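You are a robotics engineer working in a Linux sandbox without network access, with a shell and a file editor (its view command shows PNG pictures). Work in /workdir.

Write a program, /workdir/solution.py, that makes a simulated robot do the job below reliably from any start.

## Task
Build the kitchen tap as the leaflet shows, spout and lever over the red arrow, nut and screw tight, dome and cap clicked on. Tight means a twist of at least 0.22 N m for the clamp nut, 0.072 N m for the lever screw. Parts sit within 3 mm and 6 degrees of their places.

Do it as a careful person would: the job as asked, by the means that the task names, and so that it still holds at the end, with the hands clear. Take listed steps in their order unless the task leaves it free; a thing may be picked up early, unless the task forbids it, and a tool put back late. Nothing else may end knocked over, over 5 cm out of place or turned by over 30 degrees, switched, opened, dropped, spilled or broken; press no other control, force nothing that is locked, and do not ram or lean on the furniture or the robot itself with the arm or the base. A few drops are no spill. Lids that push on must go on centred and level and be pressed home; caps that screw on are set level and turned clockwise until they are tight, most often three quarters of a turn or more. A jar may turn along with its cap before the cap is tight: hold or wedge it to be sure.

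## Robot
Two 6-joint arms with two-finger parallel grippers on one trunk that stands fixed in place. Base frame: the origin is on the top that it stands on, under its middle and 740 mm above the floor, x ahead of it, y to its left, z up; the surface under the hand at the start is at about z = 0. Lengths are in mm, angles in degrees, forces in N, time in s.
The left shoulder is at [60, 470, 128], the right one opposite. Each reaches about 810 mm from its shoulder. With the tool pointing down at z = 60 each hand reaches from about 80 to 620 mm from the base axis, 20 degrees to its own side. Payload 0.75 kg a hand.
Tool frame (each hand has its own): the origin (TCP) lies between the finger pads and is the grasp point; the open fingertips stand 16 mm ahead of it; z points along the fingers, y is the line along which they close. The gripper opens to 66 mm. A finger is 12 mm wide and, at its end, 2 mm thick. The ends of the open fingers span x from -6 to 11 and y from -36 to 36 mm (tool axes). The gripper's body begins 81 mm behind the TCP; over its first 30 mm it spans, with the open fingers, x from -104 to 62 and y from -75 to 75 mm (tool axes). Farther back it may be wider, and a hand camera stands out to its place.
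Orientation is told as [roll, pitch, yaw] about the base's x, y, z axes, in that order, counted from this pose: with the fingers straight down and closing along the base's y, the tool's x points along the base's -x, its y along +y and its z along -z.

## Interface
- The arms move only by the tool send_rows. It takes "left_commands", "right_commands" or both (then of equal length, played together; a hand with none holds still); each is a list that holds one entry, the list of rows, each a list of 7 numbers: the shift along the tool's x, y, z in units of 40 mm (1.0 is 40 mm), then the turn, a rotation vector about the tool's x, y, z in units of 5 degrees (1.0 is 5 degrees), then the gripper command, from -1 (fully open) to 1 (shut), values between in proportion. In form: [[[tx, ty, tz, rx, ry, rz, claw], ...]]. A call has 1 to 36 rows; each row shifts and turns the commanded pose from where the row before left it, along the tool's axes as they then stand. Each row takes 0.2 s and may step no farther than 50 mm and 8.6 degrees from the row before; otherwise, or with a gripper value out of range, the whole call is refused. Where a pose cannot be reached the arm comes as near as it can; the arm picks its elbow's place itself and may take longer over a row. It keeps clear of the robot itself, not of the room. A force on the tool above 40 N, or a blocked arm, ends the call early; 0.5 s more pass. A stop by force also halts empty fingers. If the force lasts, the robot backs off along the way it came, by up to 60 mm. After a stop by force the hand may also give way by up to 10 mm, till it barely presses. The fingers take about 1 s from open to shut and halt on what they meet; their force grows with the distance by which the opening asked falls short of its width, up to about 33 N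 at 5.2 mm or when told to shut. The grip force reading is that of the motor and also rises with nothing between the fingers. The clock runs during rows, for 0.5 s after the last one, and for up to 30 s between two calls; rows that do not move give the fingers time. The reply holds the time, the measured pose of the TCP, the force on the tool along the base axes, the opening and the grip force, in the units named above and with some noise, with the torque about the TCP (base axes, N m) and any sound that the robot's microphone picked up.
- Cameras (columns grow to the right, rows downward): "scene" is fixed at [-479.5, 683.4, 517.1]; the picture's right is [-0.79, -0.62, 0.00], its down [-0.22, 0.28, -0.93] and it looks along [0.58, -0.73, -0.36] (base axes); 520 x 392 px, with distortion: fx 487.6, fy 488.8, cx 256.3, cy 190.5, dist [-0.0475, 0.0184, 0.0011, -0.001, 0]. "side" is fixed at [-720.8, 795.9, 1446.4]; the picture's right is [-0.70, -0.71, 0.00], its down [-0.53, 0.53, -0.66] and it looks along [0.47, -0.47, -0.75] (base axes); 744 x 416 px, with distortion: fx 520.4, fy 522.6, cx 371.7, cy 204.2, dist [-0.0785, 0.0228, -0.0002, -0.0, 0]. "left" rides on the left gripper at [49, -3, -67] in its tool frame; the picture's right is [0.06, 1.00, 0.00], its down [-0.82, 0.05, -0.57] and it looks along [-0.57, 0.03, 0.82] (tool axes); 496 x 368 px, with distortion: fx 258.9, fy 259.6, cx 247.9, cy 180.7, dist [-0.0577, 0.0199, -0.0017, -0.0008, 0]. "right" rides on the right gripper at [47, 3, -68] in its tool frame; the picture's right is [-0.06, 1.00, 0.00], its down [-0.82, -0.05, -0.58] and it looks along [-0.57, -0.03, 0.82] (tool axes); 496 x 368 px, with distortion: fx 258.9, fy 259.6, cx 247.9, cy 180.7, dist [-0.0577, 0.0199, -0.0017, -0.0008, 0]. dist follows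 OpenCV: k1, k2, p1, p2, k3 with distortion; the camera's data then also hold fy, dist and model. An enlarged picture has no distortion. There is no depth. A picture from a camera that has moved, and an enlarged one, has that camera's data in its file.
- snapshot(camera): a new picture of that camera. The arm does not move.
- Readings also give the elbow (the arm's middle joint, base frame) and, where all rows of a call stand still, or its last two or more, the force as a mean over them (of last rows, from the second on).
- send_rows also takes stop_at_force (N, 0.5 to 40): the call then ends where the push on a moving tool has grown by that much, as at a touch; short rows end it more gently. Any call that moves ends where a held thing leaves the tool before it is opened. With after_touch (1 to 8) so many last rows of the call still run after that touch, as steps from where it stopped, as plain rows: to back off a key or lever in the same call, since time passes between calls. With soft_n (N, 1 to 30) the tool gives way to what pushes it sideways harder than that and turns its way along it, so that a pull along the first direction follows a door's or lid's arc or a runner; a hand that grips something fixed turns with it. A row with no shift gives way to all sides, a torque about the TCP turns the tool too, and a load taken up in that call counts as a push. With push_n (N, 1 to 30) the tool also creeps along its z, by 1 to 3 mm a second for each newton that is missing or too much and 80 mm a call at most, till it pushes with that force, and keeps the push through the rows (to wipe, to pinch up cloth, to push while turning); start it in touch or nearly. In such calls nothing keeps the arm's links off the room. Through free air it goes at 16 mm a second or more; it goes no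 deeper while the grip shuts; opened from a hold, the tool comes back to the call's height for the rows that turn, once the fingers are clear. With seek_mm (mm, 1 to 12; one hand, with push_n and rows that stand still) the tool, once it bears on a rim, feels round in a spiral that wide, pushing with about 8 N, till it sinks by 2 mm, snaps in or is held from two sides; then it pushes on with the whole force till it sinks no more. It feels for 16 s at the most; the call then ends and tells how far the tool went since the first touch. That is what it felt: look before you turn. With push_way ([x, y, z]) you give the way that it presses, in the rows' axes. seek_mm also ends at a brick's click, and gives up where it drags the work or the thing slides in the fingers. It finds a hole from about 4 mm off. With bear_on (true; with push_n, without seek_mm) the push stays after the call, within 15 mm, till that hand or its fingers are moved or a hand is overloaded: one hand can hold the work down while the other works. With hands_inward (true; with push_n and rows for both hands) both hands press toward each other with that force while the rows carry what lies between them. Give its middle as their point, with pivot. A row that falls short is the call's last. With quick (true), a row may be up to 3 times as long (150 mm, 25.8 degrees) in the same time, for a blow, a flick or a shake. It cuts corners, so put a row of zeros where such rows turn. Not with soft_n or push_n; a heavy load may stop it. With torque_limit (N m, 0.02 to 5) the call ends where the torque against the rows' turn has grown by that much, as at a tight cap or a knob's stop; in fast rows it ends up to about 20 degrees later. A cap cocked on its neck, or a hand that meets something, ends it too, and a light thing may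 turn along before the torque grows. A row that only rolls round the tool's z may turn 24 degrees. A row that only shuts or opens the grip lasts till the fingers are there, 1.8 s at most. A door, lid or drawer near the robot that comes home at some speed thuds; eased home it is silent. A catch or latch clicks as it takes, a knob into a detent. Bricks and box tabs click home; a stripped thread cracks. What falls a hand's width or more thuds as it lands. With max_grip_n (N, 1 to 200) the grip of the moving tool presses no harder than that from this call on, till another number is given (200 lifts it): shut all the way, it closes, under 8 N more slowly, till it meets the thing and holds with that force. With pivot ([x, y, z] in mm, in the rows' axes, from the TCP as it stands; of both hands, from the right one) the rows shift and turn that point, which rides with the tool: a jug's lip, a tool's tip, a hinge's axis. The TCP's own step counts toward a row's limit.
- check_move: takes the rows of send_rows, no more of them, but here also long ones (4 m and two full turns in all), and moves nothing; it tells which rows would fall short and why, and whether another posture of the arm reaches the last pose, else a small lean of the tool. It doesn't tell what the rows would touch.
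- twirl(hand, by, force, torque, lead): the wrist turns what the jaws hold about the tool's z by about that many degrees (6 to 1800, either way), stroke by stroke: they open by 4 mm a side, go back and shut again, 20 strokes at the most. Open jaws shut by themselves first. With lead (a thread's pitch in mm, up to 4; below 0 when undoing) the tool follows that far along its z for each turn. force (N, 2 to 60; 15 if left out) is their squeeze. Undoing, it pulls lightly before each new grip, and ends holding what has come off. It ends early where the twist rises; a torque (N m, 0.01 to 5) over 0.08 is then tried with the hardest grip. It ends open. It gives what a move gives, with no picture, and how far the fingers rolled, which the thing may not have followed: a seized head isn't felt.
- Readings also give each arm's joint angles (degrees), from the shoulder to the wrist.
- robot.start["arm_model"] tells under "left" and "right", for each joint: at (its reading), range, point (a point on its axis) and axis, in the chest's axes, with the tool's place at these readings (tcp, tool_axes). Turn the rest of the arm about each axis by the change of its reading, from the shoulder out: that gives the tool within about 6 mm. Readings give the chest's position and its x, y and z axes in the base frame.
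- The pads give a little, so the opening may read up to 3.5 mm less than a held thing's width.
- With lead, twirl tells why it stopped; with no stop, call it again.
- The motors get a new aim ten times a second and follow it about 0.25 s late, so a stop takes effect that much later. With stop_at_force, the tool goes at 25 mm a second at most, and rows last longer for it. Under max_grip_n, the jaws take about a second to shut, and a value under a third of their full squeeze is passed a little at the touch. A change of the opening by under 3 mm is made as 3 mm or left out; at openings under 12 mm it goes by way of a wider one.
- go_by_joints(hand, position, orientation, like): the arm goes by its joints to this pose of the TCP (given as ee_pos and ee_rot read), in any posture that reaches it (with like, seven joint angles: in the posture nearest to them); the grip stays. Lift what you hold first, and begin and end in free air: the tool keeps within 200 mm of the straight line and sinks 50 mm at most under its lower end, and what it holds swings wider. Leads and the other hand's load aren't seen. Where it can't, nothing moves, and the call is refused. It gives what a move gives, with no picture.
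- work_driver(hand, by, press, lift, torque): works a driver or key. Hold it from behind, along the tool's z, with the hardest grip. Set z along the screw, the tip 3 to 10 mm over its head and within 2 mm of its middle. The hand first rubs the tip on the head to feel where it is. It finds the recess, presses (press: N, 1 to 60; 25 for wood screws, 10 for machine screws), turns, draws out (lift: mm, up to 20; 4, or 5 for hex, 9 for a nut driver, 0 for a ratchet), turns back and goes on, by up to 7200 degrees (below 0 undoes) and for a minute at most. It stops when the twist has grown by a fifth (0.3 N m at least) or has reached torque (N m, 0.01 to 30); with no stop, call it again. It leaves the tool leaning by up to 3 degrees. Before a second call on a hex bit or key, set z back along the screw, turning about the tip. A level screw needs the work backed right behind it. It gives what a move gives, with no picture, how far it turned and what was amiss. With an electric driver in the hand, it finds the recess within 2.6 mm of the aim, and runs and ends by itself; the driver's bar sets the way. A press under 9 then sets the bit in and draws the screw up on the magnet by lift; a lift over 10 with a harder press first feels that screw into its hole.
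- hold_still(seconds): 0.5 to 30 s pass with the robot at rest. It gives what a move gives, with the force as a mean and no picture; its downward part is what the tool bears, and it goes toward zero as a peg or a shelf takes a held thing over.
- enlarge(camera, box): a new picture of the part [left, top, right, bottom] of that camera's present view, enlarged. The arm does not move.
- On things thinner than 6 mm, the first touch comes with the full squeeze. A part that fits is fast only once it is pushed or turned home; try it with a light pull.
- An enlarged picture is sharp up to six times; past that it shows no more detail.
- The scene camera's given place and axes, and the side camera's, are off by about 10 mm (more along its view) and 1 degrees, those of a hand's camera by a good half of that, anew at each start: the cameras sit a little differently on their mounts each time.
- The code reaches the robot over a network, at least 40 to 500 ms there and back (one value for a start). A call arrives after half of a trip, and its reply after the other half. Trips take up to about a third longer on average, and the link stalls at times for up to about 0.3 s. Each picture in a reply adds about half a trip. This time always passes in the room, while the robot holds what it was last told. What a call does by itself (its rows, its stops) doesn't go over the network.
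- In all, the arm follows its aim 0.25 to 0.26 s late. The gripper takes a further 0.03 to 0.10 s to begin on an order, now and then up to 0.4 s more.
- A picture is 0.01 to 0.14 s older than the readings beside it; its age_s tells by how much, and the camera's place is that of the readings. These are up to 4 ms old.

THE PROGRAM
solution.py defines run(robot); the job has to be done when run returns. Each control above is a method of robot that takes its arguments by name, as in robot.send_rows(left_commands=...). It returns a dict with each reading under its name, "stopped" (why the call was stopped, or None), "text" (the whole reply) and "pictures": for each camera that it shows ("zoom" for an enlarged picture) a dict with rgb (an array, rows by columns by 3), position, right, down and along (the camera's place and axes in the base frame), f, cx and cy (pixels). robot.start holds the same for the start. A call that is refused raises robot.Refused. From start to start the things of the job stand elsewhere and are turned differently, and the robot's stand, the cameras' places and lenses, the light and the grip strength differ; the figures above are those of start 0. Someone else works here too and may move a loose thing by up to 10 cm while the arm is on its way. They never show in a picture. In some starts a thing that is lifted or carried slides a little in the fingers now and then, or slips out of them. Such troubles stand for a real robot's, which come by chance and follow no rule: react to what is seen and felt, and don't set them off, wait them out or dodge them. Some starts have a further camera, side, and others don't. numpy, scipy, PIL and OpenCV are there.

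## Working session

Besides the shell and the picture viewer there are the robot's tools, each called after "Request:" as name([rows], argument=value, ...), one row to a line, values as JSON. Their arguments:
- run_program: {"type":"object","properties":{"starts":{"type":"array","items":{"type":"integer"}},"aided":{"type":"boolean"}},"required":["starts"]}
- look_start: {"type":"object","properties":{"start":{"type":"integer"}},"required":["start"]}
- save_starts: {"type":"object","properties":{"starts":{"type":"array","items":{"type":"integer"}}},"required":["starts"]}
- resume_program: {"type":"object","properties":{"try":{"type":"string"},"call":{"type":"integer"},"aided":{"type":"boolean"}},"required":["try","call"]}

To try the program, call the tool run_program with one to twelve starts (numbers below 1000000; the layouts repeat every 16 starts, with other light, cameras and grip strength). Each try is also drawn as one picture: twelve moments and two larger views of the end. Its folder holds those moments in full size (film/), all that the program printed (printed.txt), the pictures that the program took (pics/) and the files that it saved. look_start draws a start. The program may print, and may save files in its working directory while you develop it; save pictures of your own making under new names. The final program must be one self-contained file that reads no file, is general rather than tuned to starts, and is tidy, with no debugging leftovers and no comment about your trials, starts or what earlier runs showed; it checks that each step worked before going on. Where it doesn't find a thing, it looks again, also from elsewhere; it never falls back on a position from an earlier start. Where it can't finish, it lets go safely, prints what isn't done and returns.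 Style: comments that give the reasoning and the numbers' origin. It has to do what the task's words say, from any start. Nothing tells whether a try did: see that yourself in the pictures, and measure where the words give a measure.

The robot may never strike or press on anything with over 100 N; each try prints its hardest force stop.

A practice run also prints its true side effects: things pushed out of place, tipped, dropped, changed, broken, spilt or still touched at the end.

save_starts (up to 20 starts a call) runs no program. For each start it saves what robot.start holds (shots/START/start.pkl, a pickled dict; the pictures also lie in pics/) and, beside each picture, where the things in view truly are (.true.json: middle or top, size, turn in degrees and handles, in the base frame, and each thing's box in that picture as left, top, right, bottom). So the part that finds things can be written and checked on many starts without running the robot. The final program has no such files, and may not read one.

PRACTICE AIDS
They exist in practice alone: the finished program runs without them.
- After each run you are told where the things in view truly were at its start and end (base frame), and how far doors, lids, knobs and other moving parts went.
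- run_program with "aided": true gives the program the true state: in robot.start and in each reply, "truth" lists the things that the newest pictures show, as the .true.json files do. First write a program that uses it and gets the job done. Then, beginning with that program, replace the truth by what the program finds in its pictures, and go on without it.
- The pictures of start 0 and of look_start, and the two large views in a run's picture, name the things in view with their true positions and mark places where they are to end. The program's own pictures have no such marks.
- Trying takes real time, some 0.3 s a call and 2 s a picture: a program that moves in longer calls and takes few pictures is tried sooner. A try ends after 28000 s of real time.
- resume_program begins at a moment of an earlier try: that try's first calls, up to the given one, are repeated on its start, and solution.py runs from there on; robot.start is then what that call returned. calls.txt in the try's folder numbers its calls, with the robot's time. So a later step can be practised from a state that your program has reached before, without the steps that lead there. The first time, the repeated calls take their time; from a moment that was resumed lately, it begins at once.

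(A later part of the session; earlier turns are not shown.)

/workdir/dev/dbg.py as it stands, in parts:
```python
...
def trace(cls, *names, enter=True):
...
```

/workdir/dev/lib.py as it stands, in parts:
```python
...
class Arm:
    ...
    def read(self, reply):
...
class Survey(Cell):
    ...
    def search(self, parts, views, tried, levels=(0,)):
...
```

```bash
cd /workdir && cat dev/sh.py; for r in runs/076_*; do echo "== $r"; grep -aE "DROP|ASKEW|RESULT|!! (put_on|locate)|CRASH|FINAL" $r/trace.txt | cut -c1-210 | head -40; done | head -230
```

```text
"""sh.py RUNPREFIX: shares at inspection / relook, per part"""
import sys,glob,re,collections
I=collections.defaultdict(list); R=collections.defaultdict(list)
for f in sorted(glob.glob(f'/workdir/runs/{sys.argv[1]}*/trace.txt')):
    k=f.split('start')[1].split('/')[0]
    for l in open(f):
        m=re.search(r'BEST v(\d+) ([a-z ]+) Fit.* s([\d.]+) n(\d+)\)',l)
        if m: (I if l.count("('")>1 else R)[m[2]].append((float(m[3]),int(m[4]),f'{k}:{m[1]}'))
for nm,T in (('inspect',I),('relook',R)):
    print(nm)
    for p,v in T.items(): v.sort(); print(' ',p,len(v),'med',v[len(v)//2][:2],' '.join(f'{s:.2f}/{n}@{w}' for s,n,w in v[:5] if s<.8))
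== runs/076_start0
 275.9  DROP base ring from [ -2.5  -1.8 142.5] ([230.0, 60.0, 55.0], 81.0, 0, [50.0, 60.0]) #186
 282.3  RESULT base ring [ 0.1 -0.1 -1.3] h0.0 l0.4 ([230.0, 60.0, 55.0], 81.0, 0, [50.0, 60.0]) 
 329.9  RESULT spout [-0.2 -0.4 -1.3] h1.5 l1.3 ([231.0, 144.0, 101.0], 89.0, 2, [54.0, 147.0]) 
 374.7  RESULT slip ring [ 0.4  0.1 -1.2] h-0.0 l1.7 ([230.0, 60.0, 109.0], 122.0, 2, [106.0, 113.0]) 
 480.6  RESULT cartridge [-0.5 -1.  -0.5] h1.0 l0.4 ([230.0, 58.0, 124.0], 91.0, 0, [91.0, 157.0]) 
 636.9  RESULT clamp nut [-0.   0.6  0. ] h1.7 l0.6 ([230.0, 60.0, 122.0], -133.0, 0, [115.0, 129.0]) 
 707.4  DROP dome from [ -1.4  -0.4 170.3] ([226.0, 60.0, 135.0], -92.0, 19, [114.0, 156.0]) #555
 721.1  RESULT dome none ([226.0, 60.0, 135.0], -92.0, 19, [114.0, 156.0])
 737.1    ASKEW [147, 149, 151] dome Fit([231.2  59.7 122.4] h92.2 l18.5 s0.85 n352) true ([226.0, 60.0, 135.0], -92.0, 19, [114.0, 156.0])
 787.8  RESULT dome [ 0.2 -0.5 -0.4] h0.0 l0.0 ([230.0, 60.0, 124.0], 146.0, 0, [112.0, 136.0]) snap
 831.2  RESULT lever [-0.3  0.2 -0.1] h1.1 l4.6 ([229.0, 93.0, 151.0], 91.0, 4, [138.0, 164.0]) 
 864.3  DROP screw from [ -1.   -0.4 202.6] ([239.0, -372.0, 3.0], 37.0, 80, [-4.0, 11.0]) #681
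 894.8  RESULT screw none ([239.0, -372.0, 3.0], 37.0, 80, [-4.0, 11.0])
1523.7  RESULT screw [-0.  -0.  -0.2] h0.0 l0.0 ([230.0, 60.0, 157.0], 77.0, 0, [148.0, 166.0]) 
1591.4  DROP cap from [ -1.5   0.4 181.6] ([109.0, 98.0, 5.0], -175.0, 180, [0.0, 11.0]) #1347
1605.3  RESULT cap none ([109.0, 98.0, 5.0], -175.0, 180, [0.0, 11.0])
1616.8    ASKEW [331, 333, 335] cap Fit([232.1  75.1 162.7] h80.7 l28.6 s0.35 n55) true ([109.0, 98.0, 5.0], -175.0, 180, [0.0, 11.0])
1705.2  RESULT cap [0.1 0.4 5. ] h0.0 l0.1 ([229.0, 60.0, 171.0], -11.0, 180, [166.0, 176.0]) 
1731.4  RESULT cap [0.1 0.7 4.6] h0.0 l0.4 ([229.0, 61.0, 171.0], -11.0, 180, [166.0, 176.0]) 
1756.2  RESULT cap [0.2 0.6 4.9] h-0.0 l0.2 ([229.0, 61.0, 171.0], -13.0, 180, [166.0, 176.0]) 
1780.6  RESULT cap [0.7 0.8 5. ] h0.0 l0.2 ([229.0, 61.0, 171.0], -13.0, 180, [166.0, 176.0]) 
1805.5  RESULT cap [0.5 0.4 4.5] h-0.0 l0.2 ([229.0, 62.0, 171.0], -17.0, 180, [166.0, 176.0]) 
1830.0  RESULT cap [0.1 2.6 5. ] h0.0 l0.3 ([227.0, 60.0, 171.0], -21.0, 180, [166.0, 176.0]) 
1854.5  RESULT cap [0.1 1.1 5.1] h0.0 l0.1 ([228.0, 60.0, 171.0], -19.0, 180, [166.0, 176.0]) 
1879.8  RESULT cap [-0.1  1.6  4.9] h0.0 l0.3 ([228.0, 60.0, 171.0], -15.0, 180, [166.0, 176.0]) 
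1905.5  RESULT cap [0.8 0.5 3.8] h-0.0 l0.2 ([230.0, 63.0, 171.0], -17.0, 180, [166.0, 176.0]) 
1906.6  RESULT cap [0.8 0.5 3.8] h-0.0 l0.2 ([230.0, 63.0, 171.0], -17.0, 180, [166.0, 176.0]) 
1907.6  RESULT cap [0.7 0.6 3.7] h-0.0 l0.2 ([230.0, 63.0, 171.0], -17.0, 180, [166.0, 176.0]) 
1908.6  RESULT cap [0.8 0.6 3.8] h-0.0 l0.2 ([230.0, 63.0, 171.0], -17.0, 180, [166.0, 176.0]) 
1909.7  RESULT cap [0.8 0.6 3.7] h-0.0 l0.1 ([230.0, 63.0, 171.0], -17.0, 180, [166.0, 176.0]) 
1910.7  RESULT cap [0.9 0.5 3.9] h-0.0 l0.1 ([230.0, 63.0, 171.0], -17.0, 180, [166.0, 176.0]) 
1915.0  FINAL [([231.0, 144.0, 101.0], 89.0, 2, [54.0, 147.0]), ([68.0, 2.0, 7.0], 82.0, 6, [-7.0, 22.0]), ([230.0, 60.0, 157.0], 77.0, 0, [148.0, 166.0]), ([230.0, 63.0, 171.0], -17.0, 180, [166.0, 176.0])] {'
== runs/076_start1
 287.4  DROP base ring from [  1.2  -1.  136.6] ([330.0, 60.0, 55.0], 96.0, 0, [50.0, 60.0]) #196
 294.4  RESULT base ring [ 0.2 -0.6 -0.9] h-0.0 l0.3 ([330.0, 60.0, 55.0], 96.0, 0, [50.0, 60.0]) 
 316.7  DROP spout from [ -0.6   0.8 156.2] ([167.0, 216.0, 19.0], 40.0, 90, [-14.0, 53.0]) #215
 328.0  RESULT spout [ 0.1 -0.2 19.2] h11.1 l0.3 ([167.0, 216.0, 19.0], 40.0, 90, [-14.0, 53.0]) 
 377.3  RESULT spout none ([167.0, 216.0, 19.0], 40.0, 90, [-14.0, 53.0])
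 397.0    ASKEW [120, 122, 124] spout Fit([325.6  70.3 115.9] h86.0 l44.5 s0.23 n78) true ([167.0, 216.0, 19.0], 40.0, 90, [-14.0, 53.0])
 781.9  RESULT spout [-0.1 -0.2 -0.8] h1.9 l1.3 ([329.0, 144.0, 101.0], 90.0, 2, [54.0, 147.0]) 
 806.3  DROP slip ring from [  0.4   1.8 154.8] ([329.0, 61.0, 120.0], 136.0, 21, [106.0, 134.0]) #564
 815.2  RESULT slip ring [ 0.1 -0.5  2.2] h-0.0 l3.0 ([329.0, 61.0, 120.0], 136.0, 21, [106.0, 134.0]) 
 845.6  RESULT slip ring none ([371.0, 127.0, 214.0], 68.0, 49, [187.0, 241.0])
 865.4    ASKEW [227, 229, 231] slip ring Fit([334.3  57.5 118.7] h91.7 l18.9 s0.31 n112) true ([322.0, 40.0, 265.0], -68.0, 26, [249.0, 281.0])
1073.8    ASKEW [384, 386, 388] slip ring Fit([331.2  61.  115.8] h99.6 l29.0 s0.31 n115) true ([278.0, 47.0, 243.0], -141.0, 38, [219.0, 267.0])
1279.5     ASKEW [540, 542, 544] slip ring Fit([329.6  61.3 118.2] h89.9 l32.1 s0.31 n114) true ([277.0, 47.0, 242.0], -141.0, 38, [218.0, 266.0])
1483.1    ASKEW [696, 698, 700] slip ring Fit([331.8  64.9 117. ] h90.0 l29.3 s0.31 n114) true ([339.0, 44.0, 254.0], -37.0, 26, [238.0, 271.0])
1693.4    ASKEW [853, 855, 857] slip ring Fit([329.7  61.2 117.8] h87.5 l32.7 s0.30 n111) true ([279.0, 47.0, 244.0], -141.0, 38, [220.0, 268.0])
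1896.3     ASKEW [1008, 1010, 1012] slip ring Fit([329.8  61.4 118. ] h88.4 l32.4 s0.31 n116) true ([279.0, 47.0, 243.0], -141.0, 38, [219.0, 267.0])
2102.9    ASKEW [1164, 1166, 1168] slip ring Fit([329.8  61.2 117.9] h90.3 l32.4 s0.32 n117) true ([279.0, 47.0, 244.0], -141.0, 38, [220.0, 267.0])
2308.9    ASKEW [1320, 1322, 1324] slip ring Fit([329.4  61.2 117.8] h88.1 l32.9 s0.28 n105) true ([279.0, 48.0, 242.0], -141.0, 38, [218.0, 266.0])
2495.1  FINAL [([329.0, 144.0, 101.0], 90.0, 2, [54.0, 147.0]), ([437.0, -58.0, 7.0], -149.0, 6, [-7.0, 22.0]), ([198.0, -181.0, 3.0], 84.0, 80, [-4.0, 11.0]), ([319.0, -86.0, 5.0], 137.0, 0, [0.0, 11.0])] {} [
== runs/076_start12
 266.4  RESULT base ring [-0.  -0.1 -0.9] h0.0 l0.3 ([280.0, 10.0, 55.0], 43.0, 0, [50.0, 60.0]) 
 322.6  RESULT spout [-0.4  0.  -0.9] h-7.3 l1.7 ([281.0, 94.0, 101.0], 89.0, 2, [54.0, 147.0]) 
 374.4  RESULT slip ring [ 0.9  0.  -1. ] h-0.0 l1.7 ([280.0, 11.0, 109.0], -30.0, 2, [106.0, 113.0]) 
 444.4  RESULT cartridge [-1.7  0.7 -0.7] h6.6 l0.2 ([280.0, 8.0, 124.0], 94.0, 0, [91.0, 157.0]) 
 676.4  RESULT clamp nut [-0.4  0.9 -0.2] h1.8 l0.4 ([280.0, 10.0, 122.0], 167.0, 0, [115.0, 129.0]) 
 744.2  DROP dome from [ -4.7   0.2 199.2] ([281.0, 8.0, 131.0], -128.0, 12, [111.0, 150.0]) #595
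 751.8  RESULT dome none ([281.0, 8.0, 131.0], -128.0, 12, [111.0, 150.0])
 763.9    ASKEW [143, 145, 147] dome Fit([277.7   8.7 118.3] h93.1 l11.3 s0.59 n237) true ([281.0, 8.0, 131.0], -128.0, 12, [111.0, 150.0])
 845.3  RESULT dome [ 0.4 -0.2 -0.4] h0.0 l0.2 ([280.0, 10.0, 124.0], -131.0, 0, [112.0, 136.0]) snap
 920.4  DROP lever from [ -1.1   3.6 192.1] ([279.0, 49.0, 143.0], 91.0, 33, [108.0, 179.0]) #734
 938.1  RESULT lever none ([279.0, 49.0, 143.0], 91.0, 33, [108.0, 179.0])
 947.2    ASKEW [166, 168, 170] lever Fit([277.4  14.9 152.9] h91.2 l31.2 s0.85 n249) true ([279.0, 49.0, 143.0], 91.0, 33, [108.0, 179.0])
 994.7  RESULT lever [-0.6 -0.3 -0.5] h4.3 l3.9 ([278.0, 43.0, 151.0], 94.0, 4, [138.0, 164.0]) 
1074.2  DROP screw from [  2.2   2.6 193.2] ([284.0, 32.0, 163.0], 3.0, 92, [157.0, 169.0]) #848
1103.0  RESULT screw none ([284.0, 32.0, 163.0], 4.0, 92, [157.0, 169.0])
4036.3  FINAL [([280.0, 94.0, 101.0], 90.0, 2, [54.0, 147.0]), ([278.0, 43.0, 151.0], 94.0, 4, [138.0, 164.0]), ([284.0, 32.0, 163.0], 4.0, 92, [157.0, 169.0]), ([345.0, -255.0, 5.0], 33.0, 0, [0.0, 11.0])] {'c
== runs/076_start13
 301.3  DROP base ring from [ -1.9   0.2 147.3] ([278.0, 10.0, 123.0], 62.0, 22, [104.0, 141.0]) #174
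 309.5  RESULT base ring [-0.  -0.1  5.1] h0.0 l1.1 ([278.0, 10.0, 123.0], 62.0, 22, [104.0, 141.0]) 
 356.4  RESULT base ring [-0.  -0.3  4.9] h-0.0 l0.6 ([278.0, 10.0, 122.0], 62.0, 22, [103.0, 141.0]) 
 391.9  RESULT base ring [-0.2  0.1  4.9] h0.0 l1.2 ([277.0, 10.0, 122.0], 62.0, 24, [102.0, 142.0]) 
 437.1  RESULT base ring [ 0.2 -0.3  5.3] h-0.0 l1.0 ([278.0, 10.0, 122.0], 61.0, 21, [104.0, 141.0]) 
 478.9  RESULT base ring [ 0.2 -0.3  5.2] h0.0 l0.9 ([278.0, 10.0, 122.0], 59.0, 20, [105.0, 140.0]) 
 523.9  RESULT base ring [ 0.2 -0.1  6.2] h-0.0 l2.0 ([277.0, 10.0, 122.0], 62.0, 23, [103.0, 142.0]) 
 568.4  RESULT base ring none ([278.0, 10.0, 122.0], 61.0, 21, [104.0, 141.0])
 584.9    ASKEW [122, 124, 126] base ring Fit([280.5  11.3 117.2] h95.7 l21.6 s0.84 n382) true ([278.0, 10.0, 122.0], 61.0, 21, [104.0, 141.0])
 659.1  RESULT base ring [ 0.5 -0.3 -1. ] h-0.0 l0.2 ([280.0, 11.0, 55.0], -170.0, 0, [50.0, 60.0]) 
 733.4  RESULT spout [ 0.1 -0.2 -0.6] h2.5 l1.1 ([281.0, 94.0, 101.0], 90.0, 2, [54.0, 147.0]) 
 763.1  DROP slip ring from [  1.2   0.9 160. ] ([280.0, 11.0, 120.0], 122.0, 17, [110.0, 130.0]) #484
 771.4  RESULT slip ring [ 0.1 -0.   7.9] h-0.1 l3.6 ([280.0, 11.0, 120.0], 122.0, 17, [110.0, 130.0]) 
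 804.5  RESULT slip ring [ 0.1  0.1 -2.1] h-0.0 l0.3 ([281.0, 9.0, 120.0], 120.0, 24, [106.0, 135.0]) 
 968.0  RESULT cartridge [-0.7  0.8 -0.4] h8.1 l0.5 ([280.0, 9.0, 124.0], 91.0, 0, [91.0, 157.0]) 
1263.4  RESULT clamp nut [-0.2  0.8 -0.2] h0.9 l0.4 ([280.0, 10.0, 122.0], -74.0, 0, [115.0, 129.0]) 
1336.8  DROP dome from [ -5.1   1.5 193.3] ([278.0, 10.0, 130.0], -102.0, 13, [110.0, 151.0]) #849
1354.2  RESULT dome none ([278.0, 10.0, 130.0], -102.0, 13, [110.0, 151.0])
1372.4    ASKEW [185, 187, 189] dome Fit([283.1  12.3 120.6] h93.7 l13.1 s0.46 n190) true ([278.0, 10.0, 130.0], -102.0, 13, [110.0, 151.0])
1652.3    ASKEW [348, 350, 352] dome Fit([281.   15.5 122.4] h82.2 l12.9 s0.35 n140) true ([278.0, 10.0, 130.0], -102.0, 13, [110.0, 151.0])
1946.5     ASKEW [513, 515, 517] dome Fit([282.   12.8 119. ] h87.7 l13.0 s0.48 n193) true ([278.0, 10.0, 130.0], -102.0, 13, [110.0, 151.0])
2240.7    ASKEW [678, 680, 682] dome Fit([281.4  14.5 121.3] h87.6 l12.9 s0.42 n167) true ([278.0, 10.0, 130.0], -102.0, 13, [110.0, 151.0])
2534.7    ASKEW [843, 845, 847] dome Fit([281.4  14.8 121.3] h88.2 l13.2 s0.42 n168) true ([278.0, 10.0, 130.0], -102.0, 13, [110.0, 151.0])
2828.1     ASKEW [1008, 1010, 1012] dome Fit([281.6  14.5 121.3] h84.2 l13.1 s0.44 n178) true ([278.0, 10.0, 130.0], -102.0, 13, [110.0, 151.0])
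3128.8    ASKEW [1175, 1177, 1179] dome Fit([281.3  14.1 121.1] h82.0 l12.9 s0.43 n174) true ([278.0, 10.0, 130.0], -102.0, 13, [110.0, 151.0])
3420.6    ASKEW [1340, 1342, 1344] dome Fit([281.4  14.3 121. ] h81.4 l12.7 s0.44 n178) true ([278.0, 10.0, 130.0], -102.0, 13, [110.0, 151.0])
3697.9  FINAL [([281.0, 94.0, 101.0], 90.0, 2, [54.0, 147.0]), ([298.0, -121.0, 9.0], -47.0, 0, [0.0, 18.0]), ([190.0, 36.0, 3.0], 152.0, 80, [-4.0, 11.0]), ([224.0, -369.0, 5.0], 48.0, 0, [0.0, 11.0])] {'clamp
== runs/076_start2
 302.9  DROP base ring from [ -2.1   0.8 151.2] ([130.0, 138.0, 5.0], 157.0, 0, [0.0, 10.0]) #218
 309.4  RESULT base ring [-0.3  0.   4. ] h-0.0 l0.1 ([130.0, 138.0, 5.0], 157.0, 0, [0.0, 10.0]) 
 358.5  RESULT base ring [-0.2 -0.4  4.8] h0.0 l0.8 ([130.0, 138.0, 5.0], 157.0, 0, [0.0, 10.0]) 
 414.2  RESULT base ring [ 0.  -0.   5.4] h-0.0 l0.9 ([130.0, 138.0, 5.0], 157.0, 0, [0.0, 10.0]) 
 463.7  RESULT base ring [-0.5 -0.2  4.2] h-0.0 l0.3 ([130.0, 138.0, 5.0], 157.0, 0, [0.0, 10.0]) 
 514.3  RESULT base ring [-0.3 -0.1  4.7] h-0.0 l0.7 ([130.0, 138.0, 5.0], 157.0, 0, [0.0, 10.0]) 
 570.3  RESULT base ring [-0.2 -0.4  4.1] h0.0 l0.2 ([130.0, 138.0, 5.0], 157.0, 0, [0.0, 10.0]) 
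 620.5  RESULT base ring [ 0.2 -0.4  4.7] h0.0 l0.5 ([130.0, 138.0, 5.0], 157.0, 0, [0.0, 10.0]) 
 676.4  RESULT base ring none ([130.0, 138.0, 5.0], 157.0, 0, [0.0, 10.0])
 694.0     ASKEW [133, 135, 137] base ring Fit([332.1  67.2 119.5] h90.8 l42.3 s0.28 n126) true ([130.0, 138.0, 5.0], 157.0, 0, [0.0, 10.0])
 797.9  RESULT base ring [ 0.4 -0.2 -0.9] h-0.0 l0.4 ([330.0, 60.0, 55.0], 54.0, 0, [50.0, 60.0]) 
 856.5  RESULT spout [-0.6  0.  -0.8] h-3.8 l1.6 ([328.0, 144.0, 101.0], 92.0, 2, [55.0, 147.0]) 
 934.7  RESULT slip ring [ 0.   0.1 -0.9] h0.0 l1.7 ([330.0, 60.0, 109.0], 135.0, 2, [106.0, 113.0]) 
1004.0  DROP cartridge from [ -1.3   0.9 137.8] ([329.0, 60.0, 156.0], 90.0, 24, [116.0, 197.0]) #849
1021.6  RESULT cartridge none ([341.0, 47.0, 141.0], 62.0, 71, [107.0, 176.0])
1041.8    ASKEW [175, 177, 179] cartridge Fit([328.2  64.4 121.2] h82.5 l50.5 s0.24 n117) true ([341.0, 47.0, 141.0], 62.0, 71, [107.0, 176.0])
1291.1    ASKEW [340, 342, 344] cartridge Fit([329.1  56.3 116.4] h74.6 l32.2 s0.20 n112) true ([341.0, 47.0, 141.0], 62.0, 71, [107.0, 176.0])
1530.3     ASKEW [503, 505, 507] cartridge Fit([324.   72.7 126. ] h82.7 l23.0 s0.21 n118) true ([341.0, 47.0, 141.0], 62.0, 71, [107.0, 176.0])
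1764.9    ASKEW [666, 668, 670] cartridge Fit([329.7  55.6 116.4] h86.0 l31.3 s0.20 n111) true ([341.0, 47.0, 141.0], 62.0, 71, [107.0, 176.0])
2005.8    ASKEW [829, 831, 833] cartridge Fit([329.8  55.8 117.4] h91.4 l31.3 s0.20 n112) true ([341.0, 47.0, 141.0], 62.0, 71, [107.0, 176.0])
2248.4     ASKEW [992, 994, 996] cartridge Fit([323.3  72.7 124.7] h79.8 l21.2 s0.20 n114) true ([341.0, 47.0, 141.0], 62.0, 71, [107.0, 176.0])
2481.1    ASKEW [1155, 1157, 1159] cartridge Fit([327.1  58.9 118. ] h95.8 l11.6 s0.17 n100) true ([341.0, 47.0, 141.0], 62.0, 71, [107.0, 176.0])
2723.7    ASKEW [1318, 1320, 1322] cartridge Fit([329.6  55.6 115.7] h96.8 l31.1 s0.18 n98) true ([341.0, 47.0, 141.0], 62.0, 71, [107.0, 176.0])
2946.7  FINAL [([329.0, 144.0, 101.0], 91.0, 2, [54.0, 147.0]), ([295.0, -122.0, 7.0], -114.0, 6, [-7.0, 22.0]), ([200.0, 15.0, 3.0], -143.0, 80, [-4.0, 11.0]), ([455.0, -282.0, 5.0], -52.0, 0, [0.0, 11.0])] {}
== runs/076_start3
 329.6  RESULT base ring [ 0.1  0.3 -0.9] h-0.0 l0.4 ([279.0, 10.0, 55.0], -59.0, 0, [50.0, 60.0]) 
 351.4  DROP spout from [ -0.4   2.4 161.8] ([376.0, 102.0, 19.0], 90.0, 90, [-14.0, 53.0]) #260
 358.6  RESULT spout [-0.4 -0.1 20.3] h15.3 l1.9 ([376.0, 102.0, 19.0], 90.0, 90, [-14.0, 53.0]) thud
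 404.4  RESULT spout [ 0.3 -0.2 17.8] h-4.8 l1.7 ([376.0, 102.0, 19.0], 90.0, 90, [-14.0, 53.0]) thud
 452.8  RESULT spout [-0.3  0.1 18. ] h2.9 l1.5 ([376.0, 102.0, 19.0], 90.0, 90, [-14.0, 53.0]) thud
 502.4  RESULT spout [ 0.  -0.  18.5] h-9.8 l1.0 ([376.0, 102.0, 19.0], 90.0, 90, [-14.0, 53.0]) thud
 551.0  RESULT spout [ 0.4 -0.1 19.1] h-2.3 l0.1 ([376.0, 102.0, 19.0], 90.0, 90, [-14.0, 53.0]) thud
 605.3  RESULT spout [-0.3 -0.1 18.3] h-10.5 l1.4 ([376.0, 102.0, 19.0], 90.0, 90, [-14.0, 53.0]) thud
 654.9  RESULT spout [-0.  -0.  17.8] h-4.0 l1.6 ([376.0, 102.0, 19.0], 90.0, 90, [-14.0, 53.0]) thud
 702.0  RESULT spout [ 0.2 -0.1 17.9] h-7.0 l1.4 ([376.0, 102.0, 19.0], 90.0, 90, [-14.0, 53.0]) thud
 750.9  RESULT spout [ 0.3 -0.1 17.5] h-8.7 l2.0 ([376.0, 102.0, 19.0], 90.0, 90, [-14.0, 53.0]) thud
 756.0  RESULT spout [-0.4 -0.1 18.7] h4.2 l1.4 ([376.0, 102.0, 19.0], 90.0, 90, [-14.0, 53.0]) thud
 761.4  RESULT spout [ 0.7 -0.2 18.9] h0.2 l0.9 ([376.0, 102.0, 19.0], 90.0, 90, [-14.0, 53.0]) thud
 766.9  RESULT spout [ 0.4 -0.3 18.5] h-0.3 l1.3 ([376.0, 102.0, 19.0], 90.0, 90, [-14.0, 53.0]) thud
 774.7  RESULT spout none ([376.0, 102.0, 19.0], 90.0, 90, [-14.0, 53.0])
 790.0     ASKEW [139, 141, 143] spout Fit([268.8   7.  119.5] h85.1 l31.6 s0.21 n71) true ([376.0, 102.0, 19.0], 90.0, 90, [-14.0, 53.0])
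 858.1  FINAL [([381.0, 103.0, 19.0], 92.0, 90, [-14.0, 53.0]), ([361.0, -100.0, 7.0], 4.0, 6, [-7.0, 22.0]), ([459.0, -76.0, 3.0], 158.0, 80, [-4.0, 11.0]), ([173.0, -32.0, 5.0], 76.0, 0, [0.0, 11.0])] {} ['th
== runs/076_start5
 239.8  DROP base ring from [ -5.1   0.8 139.4] ([50.0, 61.0, 5.0], -104.0, 180, [0.0, 10.0]) #172
 247.6  RESULT base ring [0.1 0.2 5.1] h0.0 l1.2 ([50.0, 61.0, 5.0], -104.0, 180, [0.0, 10.0]) 
 298.6  RESULT base ring [-0.1 -0.   5.3] h0.0 l1.5 ([50.0, 61.0, 5.0], -104.0, 180, [0.0, 10.0]) 
 351.7  RESULT base ring [-0.1 -0.1  4.8] h-0.0 l0.7 ([50.0, 61.0, 5.0], -104.0, 180, [0.0, 10.0]) 
 402.1  RESULT base ring [ 0.1 -0.3  4.7] h0.0 l0.7 ([50.0, 61.0, 5.0], -104.0, 180, [0.0, 10.0]) 
 456.5  RESULT base ring [-0.2 -0.2  4.5] h-0.0 l0.0 ([50.0, 61.0, 5.0], -104.0, 180, [0.0, 10.0]) 
 514.0  RESULT base ring [-0.1 -0.2  4.9] h-0.0 l0.7 ([50.0, 61.0, 5.0], -104.0, 180, [0.0, 10.0]) 
 566.2  RESULT base ring [-0.3  0.2  4.6] h0.0 l0.7 ([50.0, 61.0, 5.0], -104.0, 180, [0.0, 10.0]) 
 618.7  RESULT base ring [ 0.3 -0.2  4.2] h-0.0 l0.3 ([50.0, 61.0, 5.0], -104.0, 180, [0.0, 10.0]) 
 669.0  RESULT base ring [-0.1 -0.1  4.9] h0.0 l1.4 ([50.0, 61.0, 5.0], -104.0, 180, [0.0, 10.0]) 
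 679.2  RESULT base ring [ 0.2 -0.   4.8] h-0.0 l0.4 ([50.0, 61.0, 5.0], -104.0, 180, [0.0, 10.0]) 
 691.6  RESULT base ring [-0.5 -0.   4.1] h-0.0 l0.2 ([50.0, 61.0, 5.0], -104.0, 180, [0.0, 10.0]) 
 703.9  RESULT base ring none ([50.0, 61.0, 5.0], -104.0, 180, [0.0, 10.0])
 716.5    ASKEW [129, 131, 133] base ring Fit([324.8  15.8 119.9] h100.9 l41.0 s0.30 n135) true ([50.0, 61.0, 5.0], -104.0, 180, [0.0, 10.0])
 826.9  RESULT base ring [-0.2 -0.2 -1. ] h-0.0 l0.3 ([330.0, 10.0, 55.0], 76.0, 180, [50.0, 60.0]) 
 883.9  RESULT spout [ 0.1 -0.3 -1. ] h1.4 l1.2 ([329.0, 94.0, 101.0], 90.0, 2, [54.0, 147.0]) 
 933.0  RESULT slip ring [-0.3  0.2 -0.8] h-0.0 l1.8 ([330.0, 10.0, 109.0], 136.0, 2, [106.0, 113.0]) 
1042.5  RESULT cartridge [-1.5  0.1 -0.6] h4.0 l0.2 ([330.0, 9.0, 124.0], 92.0, 0, [91.0, 157.0]) 
1304.6  RESULT clamp nut [-0.2  0.9 -0.4] h-0.5 l0.3 ([330.0, 10.0, 122.0], 75.0, 0, [115.0, 129.0]) 
1359.6  RESULT dome [ 0.2 -0.  -1.1] h0.0 l0.3 ([330.0, 10.0, 124.0], -122.0, 0, [112.0, 136.0]) snap
1445.5  DROP lever from [ -1.7   4.  207.8] ([330.0, 46.0, 143.0], 90.0, 32, [108.0, 179.0]) #1244
1456.5  RESULT lever none ([330.0, 46.0, 143.0], 90.0, 32, [108.0, 179.0])
1464.8    ASKEW [197, 199, 201] lever Fit([330.7  17.  152.3] h90.6 l32.0 s0.83 n244) true ([330.0, 46.0, 143.0], 90.0, 32, [108.0, 179.0])
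1503.8  RESULT lever [-0.3 -0.3 -0. ] h1.2 l4.1 ([329.0, 44.0, 151.0], 91.0, 4, [138.0, 164.0]) 
1576.0  DROP screw from [ -1.1  -0.7 187.1] ([330.0, 9.0, 165.0], 14.0, 23, [155.0, 176.0]) #1345
1598.5  RESULT screw [0.  0.  8.8] h0.0 l0.0 ([330.0, 9.0, 165.0], 13.0, 23, [155.0, 176.0]) 
1821.1  RESULT screw [0.  0.  5.9] h0.0 l0.0 ([328.0, 15.0, 165.0], -40.0, 46, [155.0, 176.0]) 
1956.1  RESULT screw [0.  0.  0.9] h0.0 l0.0 ([328.0, 15.0, 165.0], -66.0, 47, [156.0, 175.0]) 
2092.1  RESULT screw [-0.  -0.  -0.2] h0.0 l0.0 ([327.0, 17.0, 165.0], -115.0, 77, [157.0, 172.0]) 
2226.8  RESULT screw none ([326.0, 15.0, 165.0], -111.0, 53, [155.0, 176.0])
3731.6  FINAL [([329.0, 93.0, 102.0], 91.0, 1, [57.0, 146.0]), ([329.0, 44.0, 151.0], 91.0, 4, [138.0, 164.0]), ([326.0, 15.0, 165.0], -111.0, 53, [155.0, 176.0]), ([204.0, -339.0, 5.0], 178.0, 0, [0.0, 11.0])]
== runs/076_start7
 275.3  RESULT base ring [-0.3  0.1 -0.5] h-0.0 l0.3 ([280.0, 9.0, 55.0], 112.0, 0, [50.0, 60.0]) 
 299.9  DROP spout from [  2.6   0.7 161.4] ([365.0, 97.0, 19.0], 105.0, 90, [-14.0, 53.0]) #224
 306.2  RESULT spout [ 0.1  0.2 19.9] h5.8 l1.3 ([365.0, 97.0, 19.0], 105.0, 90, [-14.0, 53.0]) thud
 353.8  RESULT spout [ 0.2 -0.1 18.7] h-0.8 l0.6 ([365.0, 97.0, 19.0], 105.0, 90, [-14.0, 53.0]) thud
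 406.0  RESULT spout [ 0.  -0.2 16.3] h0.8 l2.6 ([365.0, 97.0, 19.0], 105.0, 90, [-14.0, 53.0]) thud
 455.9  RESULT spout [ 0.1 -0.1 16. ] h-1.5 l3.3 ([365.0, 97.0, 19.0], 105.0, 90, [-14.0, 53.0]) thud
 497.9  RESULT spout [-0.1  0.1 16.4] h5.4 l2.9 ([365.0, 97.0, 19.0], 105.0, 90, [-14.0, 53.0]) thud
 546.5  RESULT spout [-0.1 -0.1 18.8] h-6.7 l0.6 ([365.0, 97.0, 19.0], 105.0, 90, [-14.0, 53.0]) thud
 587.7  RESULT spout [-0.  -0.  16.2] h9.4 l3.2 ([365.0, 97.0, 19.0], 105.0, 90, [-14.0, 53.0]) thud
 631.0  RESULT spout [ 0.2 -0.1 16.3] h1.1 l2.9 ([365.0, 97.0, 19.0], 105.0, 90, [-14.0, 53.0]) thud
 680.5  RESULT spout [-0.  -0.2 18.9] h-2.4 l0.2 ([365.0, 97.0, 19.0], 105.0, 90, [-14.0, 53.0]) thud
 685.9  RESULT spout [-0.1 -0.1 18.2] h10.9 l0.8 ([365.0, 97.0, 19.0], 105.0, 90, [-14.0, 53.0]) thud
 699.2  RESULT spout none ([365.0, 97.0, 19.0], 105.0, 90, [-14.0, 53.0])
 714.5    ASKEW [131, 133, 135] spout Fit([284.1  14.5 121.3] h91.4 l16.6 s0.16 n52) true ([365.0, 97.0, 19.0], 105.0, 90, [-14.0, 53.0])
 969.9  RESULT spout [-0.4 -0.3 -0.4] h1.8 l1.6 ([280.0, 94.0, 101.0], 90.0, 2, [54.0, 147.0]) 
1013.0  RESULT slip ring [-0.   0.3 -1. ] h-0.0 l1.9 ([279.0, 10.0, 109.0], 136.0, 2, [106.0, 113.0]) 
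1074.0  RESULT cartridge [ 0.2 -0.8 -0.4] h0.5 l0.2 ([280.0, 8.0, 124.0], 91.0, 0, [91.0, 157.0]) 
1166.2  DROP clamp nut from [  0.2  -1.3 191.4] ([280.0, 10.0, 126.0], -166.0, 0, [119.0, 133.0]) #920
1173.6  RESULT clamp nut [0.1 0.4 4. ] h-1.2 l0.3 ([280.0, 10.0, 126.0], -166.0, 0, [119.0, 133.0]) 
1297.2  RESULT clamp nut [-0.1  0.6 -0.5] h0.1 l0.4 ([280.0, 10.0, 122.0], -165.0, 0, [115.0, 129.0]) 
1359.5  DROP dome from [ -1.    4.3 198.5] ([280.0, 14.0, 134.0], 32.0, 17, [112.0, 157.0]) #1069
1367.2  RESULT dome none ([280.0, 14.0, 134.0], 32.0, 17, [112.0, 157.0])
1386.5    ASKEW [208, 210, 212] dome Fit([280.3  14.3 121.5] h85.7 l16.6 s0.90 n362) true ([280.0, 14.0, 134.0], 32.0, 17, [112.0, 157.0])
1441.0  RESULT dome [ 0.1 -0.3 -0.1] h-0.0 l0.2 ([280.0, 10.0, 124.0], -162.0, 0, [112.0, 136.0]) snap
1519.1  DROP lever from [ -3.7   1.  197.2] ([129.0, -23.0, 15.0], 96.0, 90, [-10.0, 40.0]) #1187
1536.7  RESULT lever none ([129.0, -23.0, 15.0], 96.0, 90, [-10.0, 40.0])
1546.2    ASKEW [228, 230, 232] lever Fit([285.6  22.7 154.2] h92.3 l17.2 s0.29 n92) true ([129.0, -23.0, 15.0], 96.0, 90, [-10.0, 40.0])
1685.0  RESULT lever [-0.9  0.1  0.1] h0.8 l3.9 ([280.0, 43.0, 151.0], 91.0, 4, [138.0, 164.0]) 
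1761.9  DROP screw from [ -1.8   0.4 204.3] ([277.0, 13.0, 165.0], -73.0, 42, [154.0, 176.0]) #1351
1783.1  RESULT screw none ([275.0, 13.0, 166.0], -74.0, 51, [155.0, 176.0])
4973.4  FINAL [([279.0, 94.0, 101.0], 91.0, 2, [54.0, 147.0]), ([279.0, 43.0, 151.0], 91.0, 5, [137.0, 165.0]), ([275.0, 13.0, 166.0], -74.0, 51, [155.0, 176.0]), ([399.0, -21.0, 5.0], -62.0, 0, [0.0, 11.0])] {
== runs/076_start8
 265.7  DROP base ring from [  2.3   4.1 154.6] ([481.0, 35.0, 28.0], -51.0, 90, [-6.0, 62.0]) #170
 273.7  RESULT base ring [-0.3 -0.1  5.1] h0.0 l1.1 ([481.0, 35.0, 28.0], -51.0, 90, [-6.0, 62.0]) 
 337.3  RESULT base ring [-0.3 -0.1  4.2] h0.0 l0.4 ([481.0, 35.0, 28.0], -51.0, 90, [-6.0, 62.0]) 
 403.5  RESULT base ring none ([481.0, 35.0, 28.0], -51.0, 90, [-6.0, 62.0])
 425.0    ASKEW [113, 115, 117] base ring Fit([273.2   9.4 114.5] h85.5 l42.6 s0.30 n137) true ([481.0, 35.0, 28.0], -51.0, 90, [-6.0, 62.0])
 664.0    ASKEW [268, 270, 272] base ring Fit([273.1   8.8 115.3] h89.8 l41.0 s0.31 n139) true ([481.0, 35.0, 28.0], -51.0, 90, [-6.0, 62.0])
 902.2     ASKEW [423, 425, 427] base ring Fit([275.4   7.8 116.6] h93.6 l40.1 s0.33 n150) true ([481.0, 35.0, 28.0], -51.0, 90, [-6.0, 62.0])
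1156.4    ASKEW [580, 582, 584] base ring Fit([282.6  11.2 117.4] h89.1 l28.5 s0.31 n142) true ([481.0, 35.0, 28.0], -51.0, 90, [-6.0, 62.0])
1395.2    ASKEW [735, 737, 739] base ring Fit([283.9  12.5 116.5] h96.0 l35.2 s0.34 n157) true ([481.0, 35.0, 28.0], -51.0, 90, [-6.0, 62.0])
1633.9     ASKEW [890, 892, 894] base ring Fit([275.4   7.8 114.8] h94.1 l39.5 s0.33 n150) true ([481.0, 35.0, 28.0], -51.0, 90, [-6.0, 62.0])
1874.5    ASKEW [1045, 1047, 1049] base ring Fit([275.8   7.9 115.3] h92.7 l38.7 s0.33 n149) true ([481.0, 35.0, 28.0], -51.0, 90, [-6.0, 62.0])
2113.7    ASKEW [1200, 1202, 1204] base ring Fit([277.6   4.2 118.6] h92.8 l33.7 s0.32 n148) true ([481.0, 35.0, 28.0], -51.0, 90, [-6.0, 62.0])
2346.1  FINAL [([333.0, 210.0, 28.0], -90.0, 14, [-39.0, 95.0]), ([264.0, -418.0, 7.0], -59.0, 6, [-7.0, 22.0]), ([276.0, -121.0, 3.0], 59.0, 80, [-4.0, 11.0]), ([222.0, -132.0, 5.0], -94.0, 0, [0.0, 11.0])] {}
== runs/076_start9
 281.8  RESULT base ring [-0.3 -0.2 -1.5] h-0.0 l0.4 ([280.0, 59.0, 55.0], 137.0, 0, [50.0, 60.0]) 
 343.3  RESULT spout [-0.2 -0.4 -0.9] h1.7 l1.6 ([280.0, 144.0, 101.0], 90.0, 2, [54.0, 147.0]) 
 390.9  RESULT slip ring [ 0.2  0.3 -1.2] h0.0 l2.3 ([280.0, 60.0, 109.0], -146.0, 2, [106.0, 113.0]) 
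 453.2  RESULT cartridge [-0.4  1.4 -0.5] h3.4 l0.2 ([280.0, 59.0, 124.0], 94.0, 0, [91.0, 157.0]) 
 478.0  DROP clamp nut from [ -0.5  -1.5 171.2] ([277.0, 58.0, 135.0], 176.0, 23, [115.0, 154.0]) #384
 490.7  RESULT clamp nut none ([277.0, 58.0, 135.0], 176.0, 23, [115.0, 154.0])
 506.6    ASKEW [134, 136, 138] clamp nut Fit([277.2  59.5 127.2] h105.2 l22.5 s0.83 n313) true ([277.0, 58.0, 135.0], 176.0, 23, [115.0, 154.0])
 665.0  RESULT clamp nut [-0.5  0.8 -0.4] h1.9 l0.6 ([280.0, 60.0, 122.0], 17.0, 0, [115.0, 129.0]) 
 731.0  DROP dome from [  0.7  -4.5 168.8] ([282.0, 59.0, 131.0], 51.0, 13, [112.0, 150.0]) #574
 743.6  RESULT dome none ([282.0, 59.0, 131.0], 51.0, 13, [112.0, 150.0])
```

```bash
cd /workdir && cat > dev/t46.py <<'E'
import glob,re,collections,sys
Z={'base ring':55,'spout':101,'slip ring':109.5,'cartridge':124,'clamp nut':122,'dome':124,'lever':152,'cap':167}
G=collections.defaultdict(list);B=collections.defaultdict(list);N=collections.Counter()
for f in sorted(glob.glob('runs/0[3-9]*/trace.txt')):
    run=f.split('/')[1]
    if int(run[:3])<33: continue
    L=open(f,errors='ignore').read().split('\n')
    for i,l in enumerate(L):
        m=re.search(r'RESULT ([a-z ]+) \[([^\]]*)\] h\S+ l(\S+) \(\[([^\]]*)\], \S+, (\d+)',l)
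        if not m or m[1]=='screw': continue
        k=i-1
        while 'fit v' not in L[k]: k-=1
        g=re.search(r'fit v(\d+).* s([\d.]+) n(\d+)',L[k]); dz=float(m[2].split()[2]); tz=float(m[4].split(',')[2]); tilt=int(m[5])
        ok=abs(tz-Z[m[1]]-dz)<4 and (tilt<8 or tilt>170)
        (G if ok else B)[m[1]].append((float(g[2]),int(g[3]),f'{run}:{g[1]}',dz))
for p in Z:
    v=sorted(G[p]); print(p,len(v),'true med',v[len(v)//2][:2],'lowest',[(a,b,c,d) for a,b,c,d in v[:6]], 'p20',v[len(v)//5][:2])
    v=sorted(B[p])[::-1]; print('    false',len(v),[(a,b,c,d) for a,b,c,d in v[:6]])
E
python3 dev/t46.py; for r in runs/076_start9; do grep -aE "DROP|ASKEW|RESULT|!! (put_on|locate)|CRASH|FINAL" $r/trace.txt | cut -c1-210 | tail -n +10 | head; done
```

```text
base ring 58 true med (0.86, 82) lowest [(0.75, 72, '049_start231:107', -1.1), (0.78, 74, '038_start123:114', -0.9), (0.78, 75, '049_start227:110', -0.6), (0.82, 78, '076_start3:112', -0.9), (0.82, 79, '034_start116:108', -1.1), (0.83, 77, '041_start130:115', -0.9)] p20 (0.84, 80)
    false 26 [(0.45, 42, '076_start2:120', 4.0), (0.44, 42, '076_start5:106', 5.1), (0.43, 41, '076_start5:124', 4.1), (0.43, 41, '076_start5:118', 4.9), (0.43, 41, '076_start2:125', 4.7), (0.43, 41, '076_start13:115', 5.2)]
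spout 57 true med (0.86, 83) lowest [(0.71, 72, '076_start13:137', -0.6), (0.72, 73, '076_start5:153', -1.0), (0.74, 66, '033_start107:118', -0.7), (0.76, 78, '033_start105:112', -1.3), (0.77, 76, '041_start132:113', -1.1), (0.77, 77, '049_start225:112', -1.6)] p20 (0.81, 74)
    false 23 [(0.55, 37, '076_start7:118', 16.0), (0.54, 38, '076_start3:122', 18.5), (0.54, 36, '076_start7:126', 18.9), (0.53, 38, '076_start3:132', 17.5), (0.53, 36, '076_start7:124', 16.3), (0.51, 36, '076_start3:118', 17.8)]
slip ring 55 true med (0.64, 55) lowest [(0.52, 45, '076_start9:121', -1.2), (0.53, 46, '041_start131:151', -0.3), (0.53, 46, '049_start231:118', -0.9), (0.55, 48, '034_start118:121', -0.8), (0.56, 48, '034_start110:128', -0.5), (0.56, 49, '038_start126:118', -0.3)] p20 (0.59, 51)
    false 3 [(0.49, 43, '076_start1:222', 2.2), (0.49, 43, '076_start13:143', -2.1), (0.4, 35, '076_start13:142', 7.9)]
cartridge 93 true med (0.68, 102) lowest [(0.55, 69, '049_start225:126', -1.6), (0.61, 93, '034_start110:150', 9.9), (0.62, 93, '076_start7:182', -0.4), (0.64, 96, '034_start110:152', 10.5), (0.64, 96, '034_start110:156', 10.5), (0.64, 96, '034_start110:168', 10.6)] p20 (0.66, 99)
    false 1 [(0.65, 92, '049_start228:134', -1.9)]
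clamp nut 44 true med (0.88, 93) lowest [(0.78, 83, '049_start231:131', -0.4), (0.8, 85, '049_start227:138', -0.5), (0.8, 85, '076_start7:197', -0.5), (0.81, 86, '034_start117:135', -0.1), (0.81, 86, '034_start119:141', -0.4), (0.83, 88, '034_start116:133', -0.3)] p20 (0.85, 90)
    false 1 [(0.82, 88, '049_start228:142', -0.0)]
dome 46 true med (0.89, 104) lowest [(0.66, 76, '034_start119:149', -1.3), (0.78, 89, '038_start121:136', -0.7), (0.8, 94, '034_start114:154', -0.5), (0.81, 93, '041_start134:152', -0.8), (0.82, 94, '041_start130:150', -0.8), (0.82, 96, '038_start129:144', -0.7)] p20 (0.84, 97)
    false 0 []
lever 103 true med (0.62, 98) lowest [(0.43, 67, '041_start168:183', -0.5), (0.44, 69, '038_start126:186', 0.1), (0.45, 70, '049_start229:238', -0.4), (0.46, 71, '049_start231:184', -0.0), (0.46, 73, '038_start124:382', 1.9), (0.46, 73, '041_start143:194', 0.6)] p20 (0.53, 83)
    false 0 []
cap 53 true med (0.91, 52) lowest [(0.68, 39, '076_start0:358', 3.8), (0.75, 43, '076_start0:359', 3.8), (0.81, 46, '049_start229:236', -1.0), (0.81, 46, '076_start0:360', 3.7), (0.82, 47, '076_start0:361', 3.8), (0.82, 47, '076_start0:362', 3.7)] p20 (0.86, 49)
    false 0 []
 743.6  RESULT dome none ([282.0, 59.0, 131.0], 51.0, 13, [112.0, 150.0])
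 759.2    ASKEW [154, 156, 158] dome Fit([280.9  61.5 122.4] h88.9 l13.8 s0.43 n172) true ([282.0, 59.0, 131.0], 51.0, 13, [112.0, 150.0])
 968.0    ASKEW [316, 318, 320] dome Fit([277.   60.5 117.8] h74.8 l14.2 s0.79 n316) true ([282.0, 59.0, 131.0], 51.0, 13, [112.0, 150.0])
1020.3  RESULT dome [-0.1  0.3 -0.8] h0.0 l0.2 ([280.0, 60.0, 124.0], 36.0, 0, [112.0, 136.0]) snap
1104.5  DROP lever from [ -1.8   0.3 169.8] ([257.0, 177.0, 9.0], -6.0, 0, [0.0, 18.0]) #926
1120.7  RESULT lever none ([257.0, 177.0, 9.0], -6.0, 0, [0.0, 18.0])
1136.1    ASKEW [336, 338, 340] lever Fit([283.9  55.1 148.3] h96.1 l41.9 s0.30 n113) true ([257.0, 177.0, 9.0], -6.0, 0, [0.0, 18.0])
1268.0  RESULT lever [ 1.2 -0.2  1. ] h2.7 l3.3 ([278.0, 93.0, 151.0], 93.0, 4, [138.0, 164.0]) 
1341.4  DROP screw from [ -0.8   4.8 210.2] ([284.0, 85.0, 163.0], -179.0, 93, [157.0, 169.0]) #1088
1367.0  RESULT screw none ([284.0, 85.0, 163.0], -179.0, 93, [157.0, 169.0])
```

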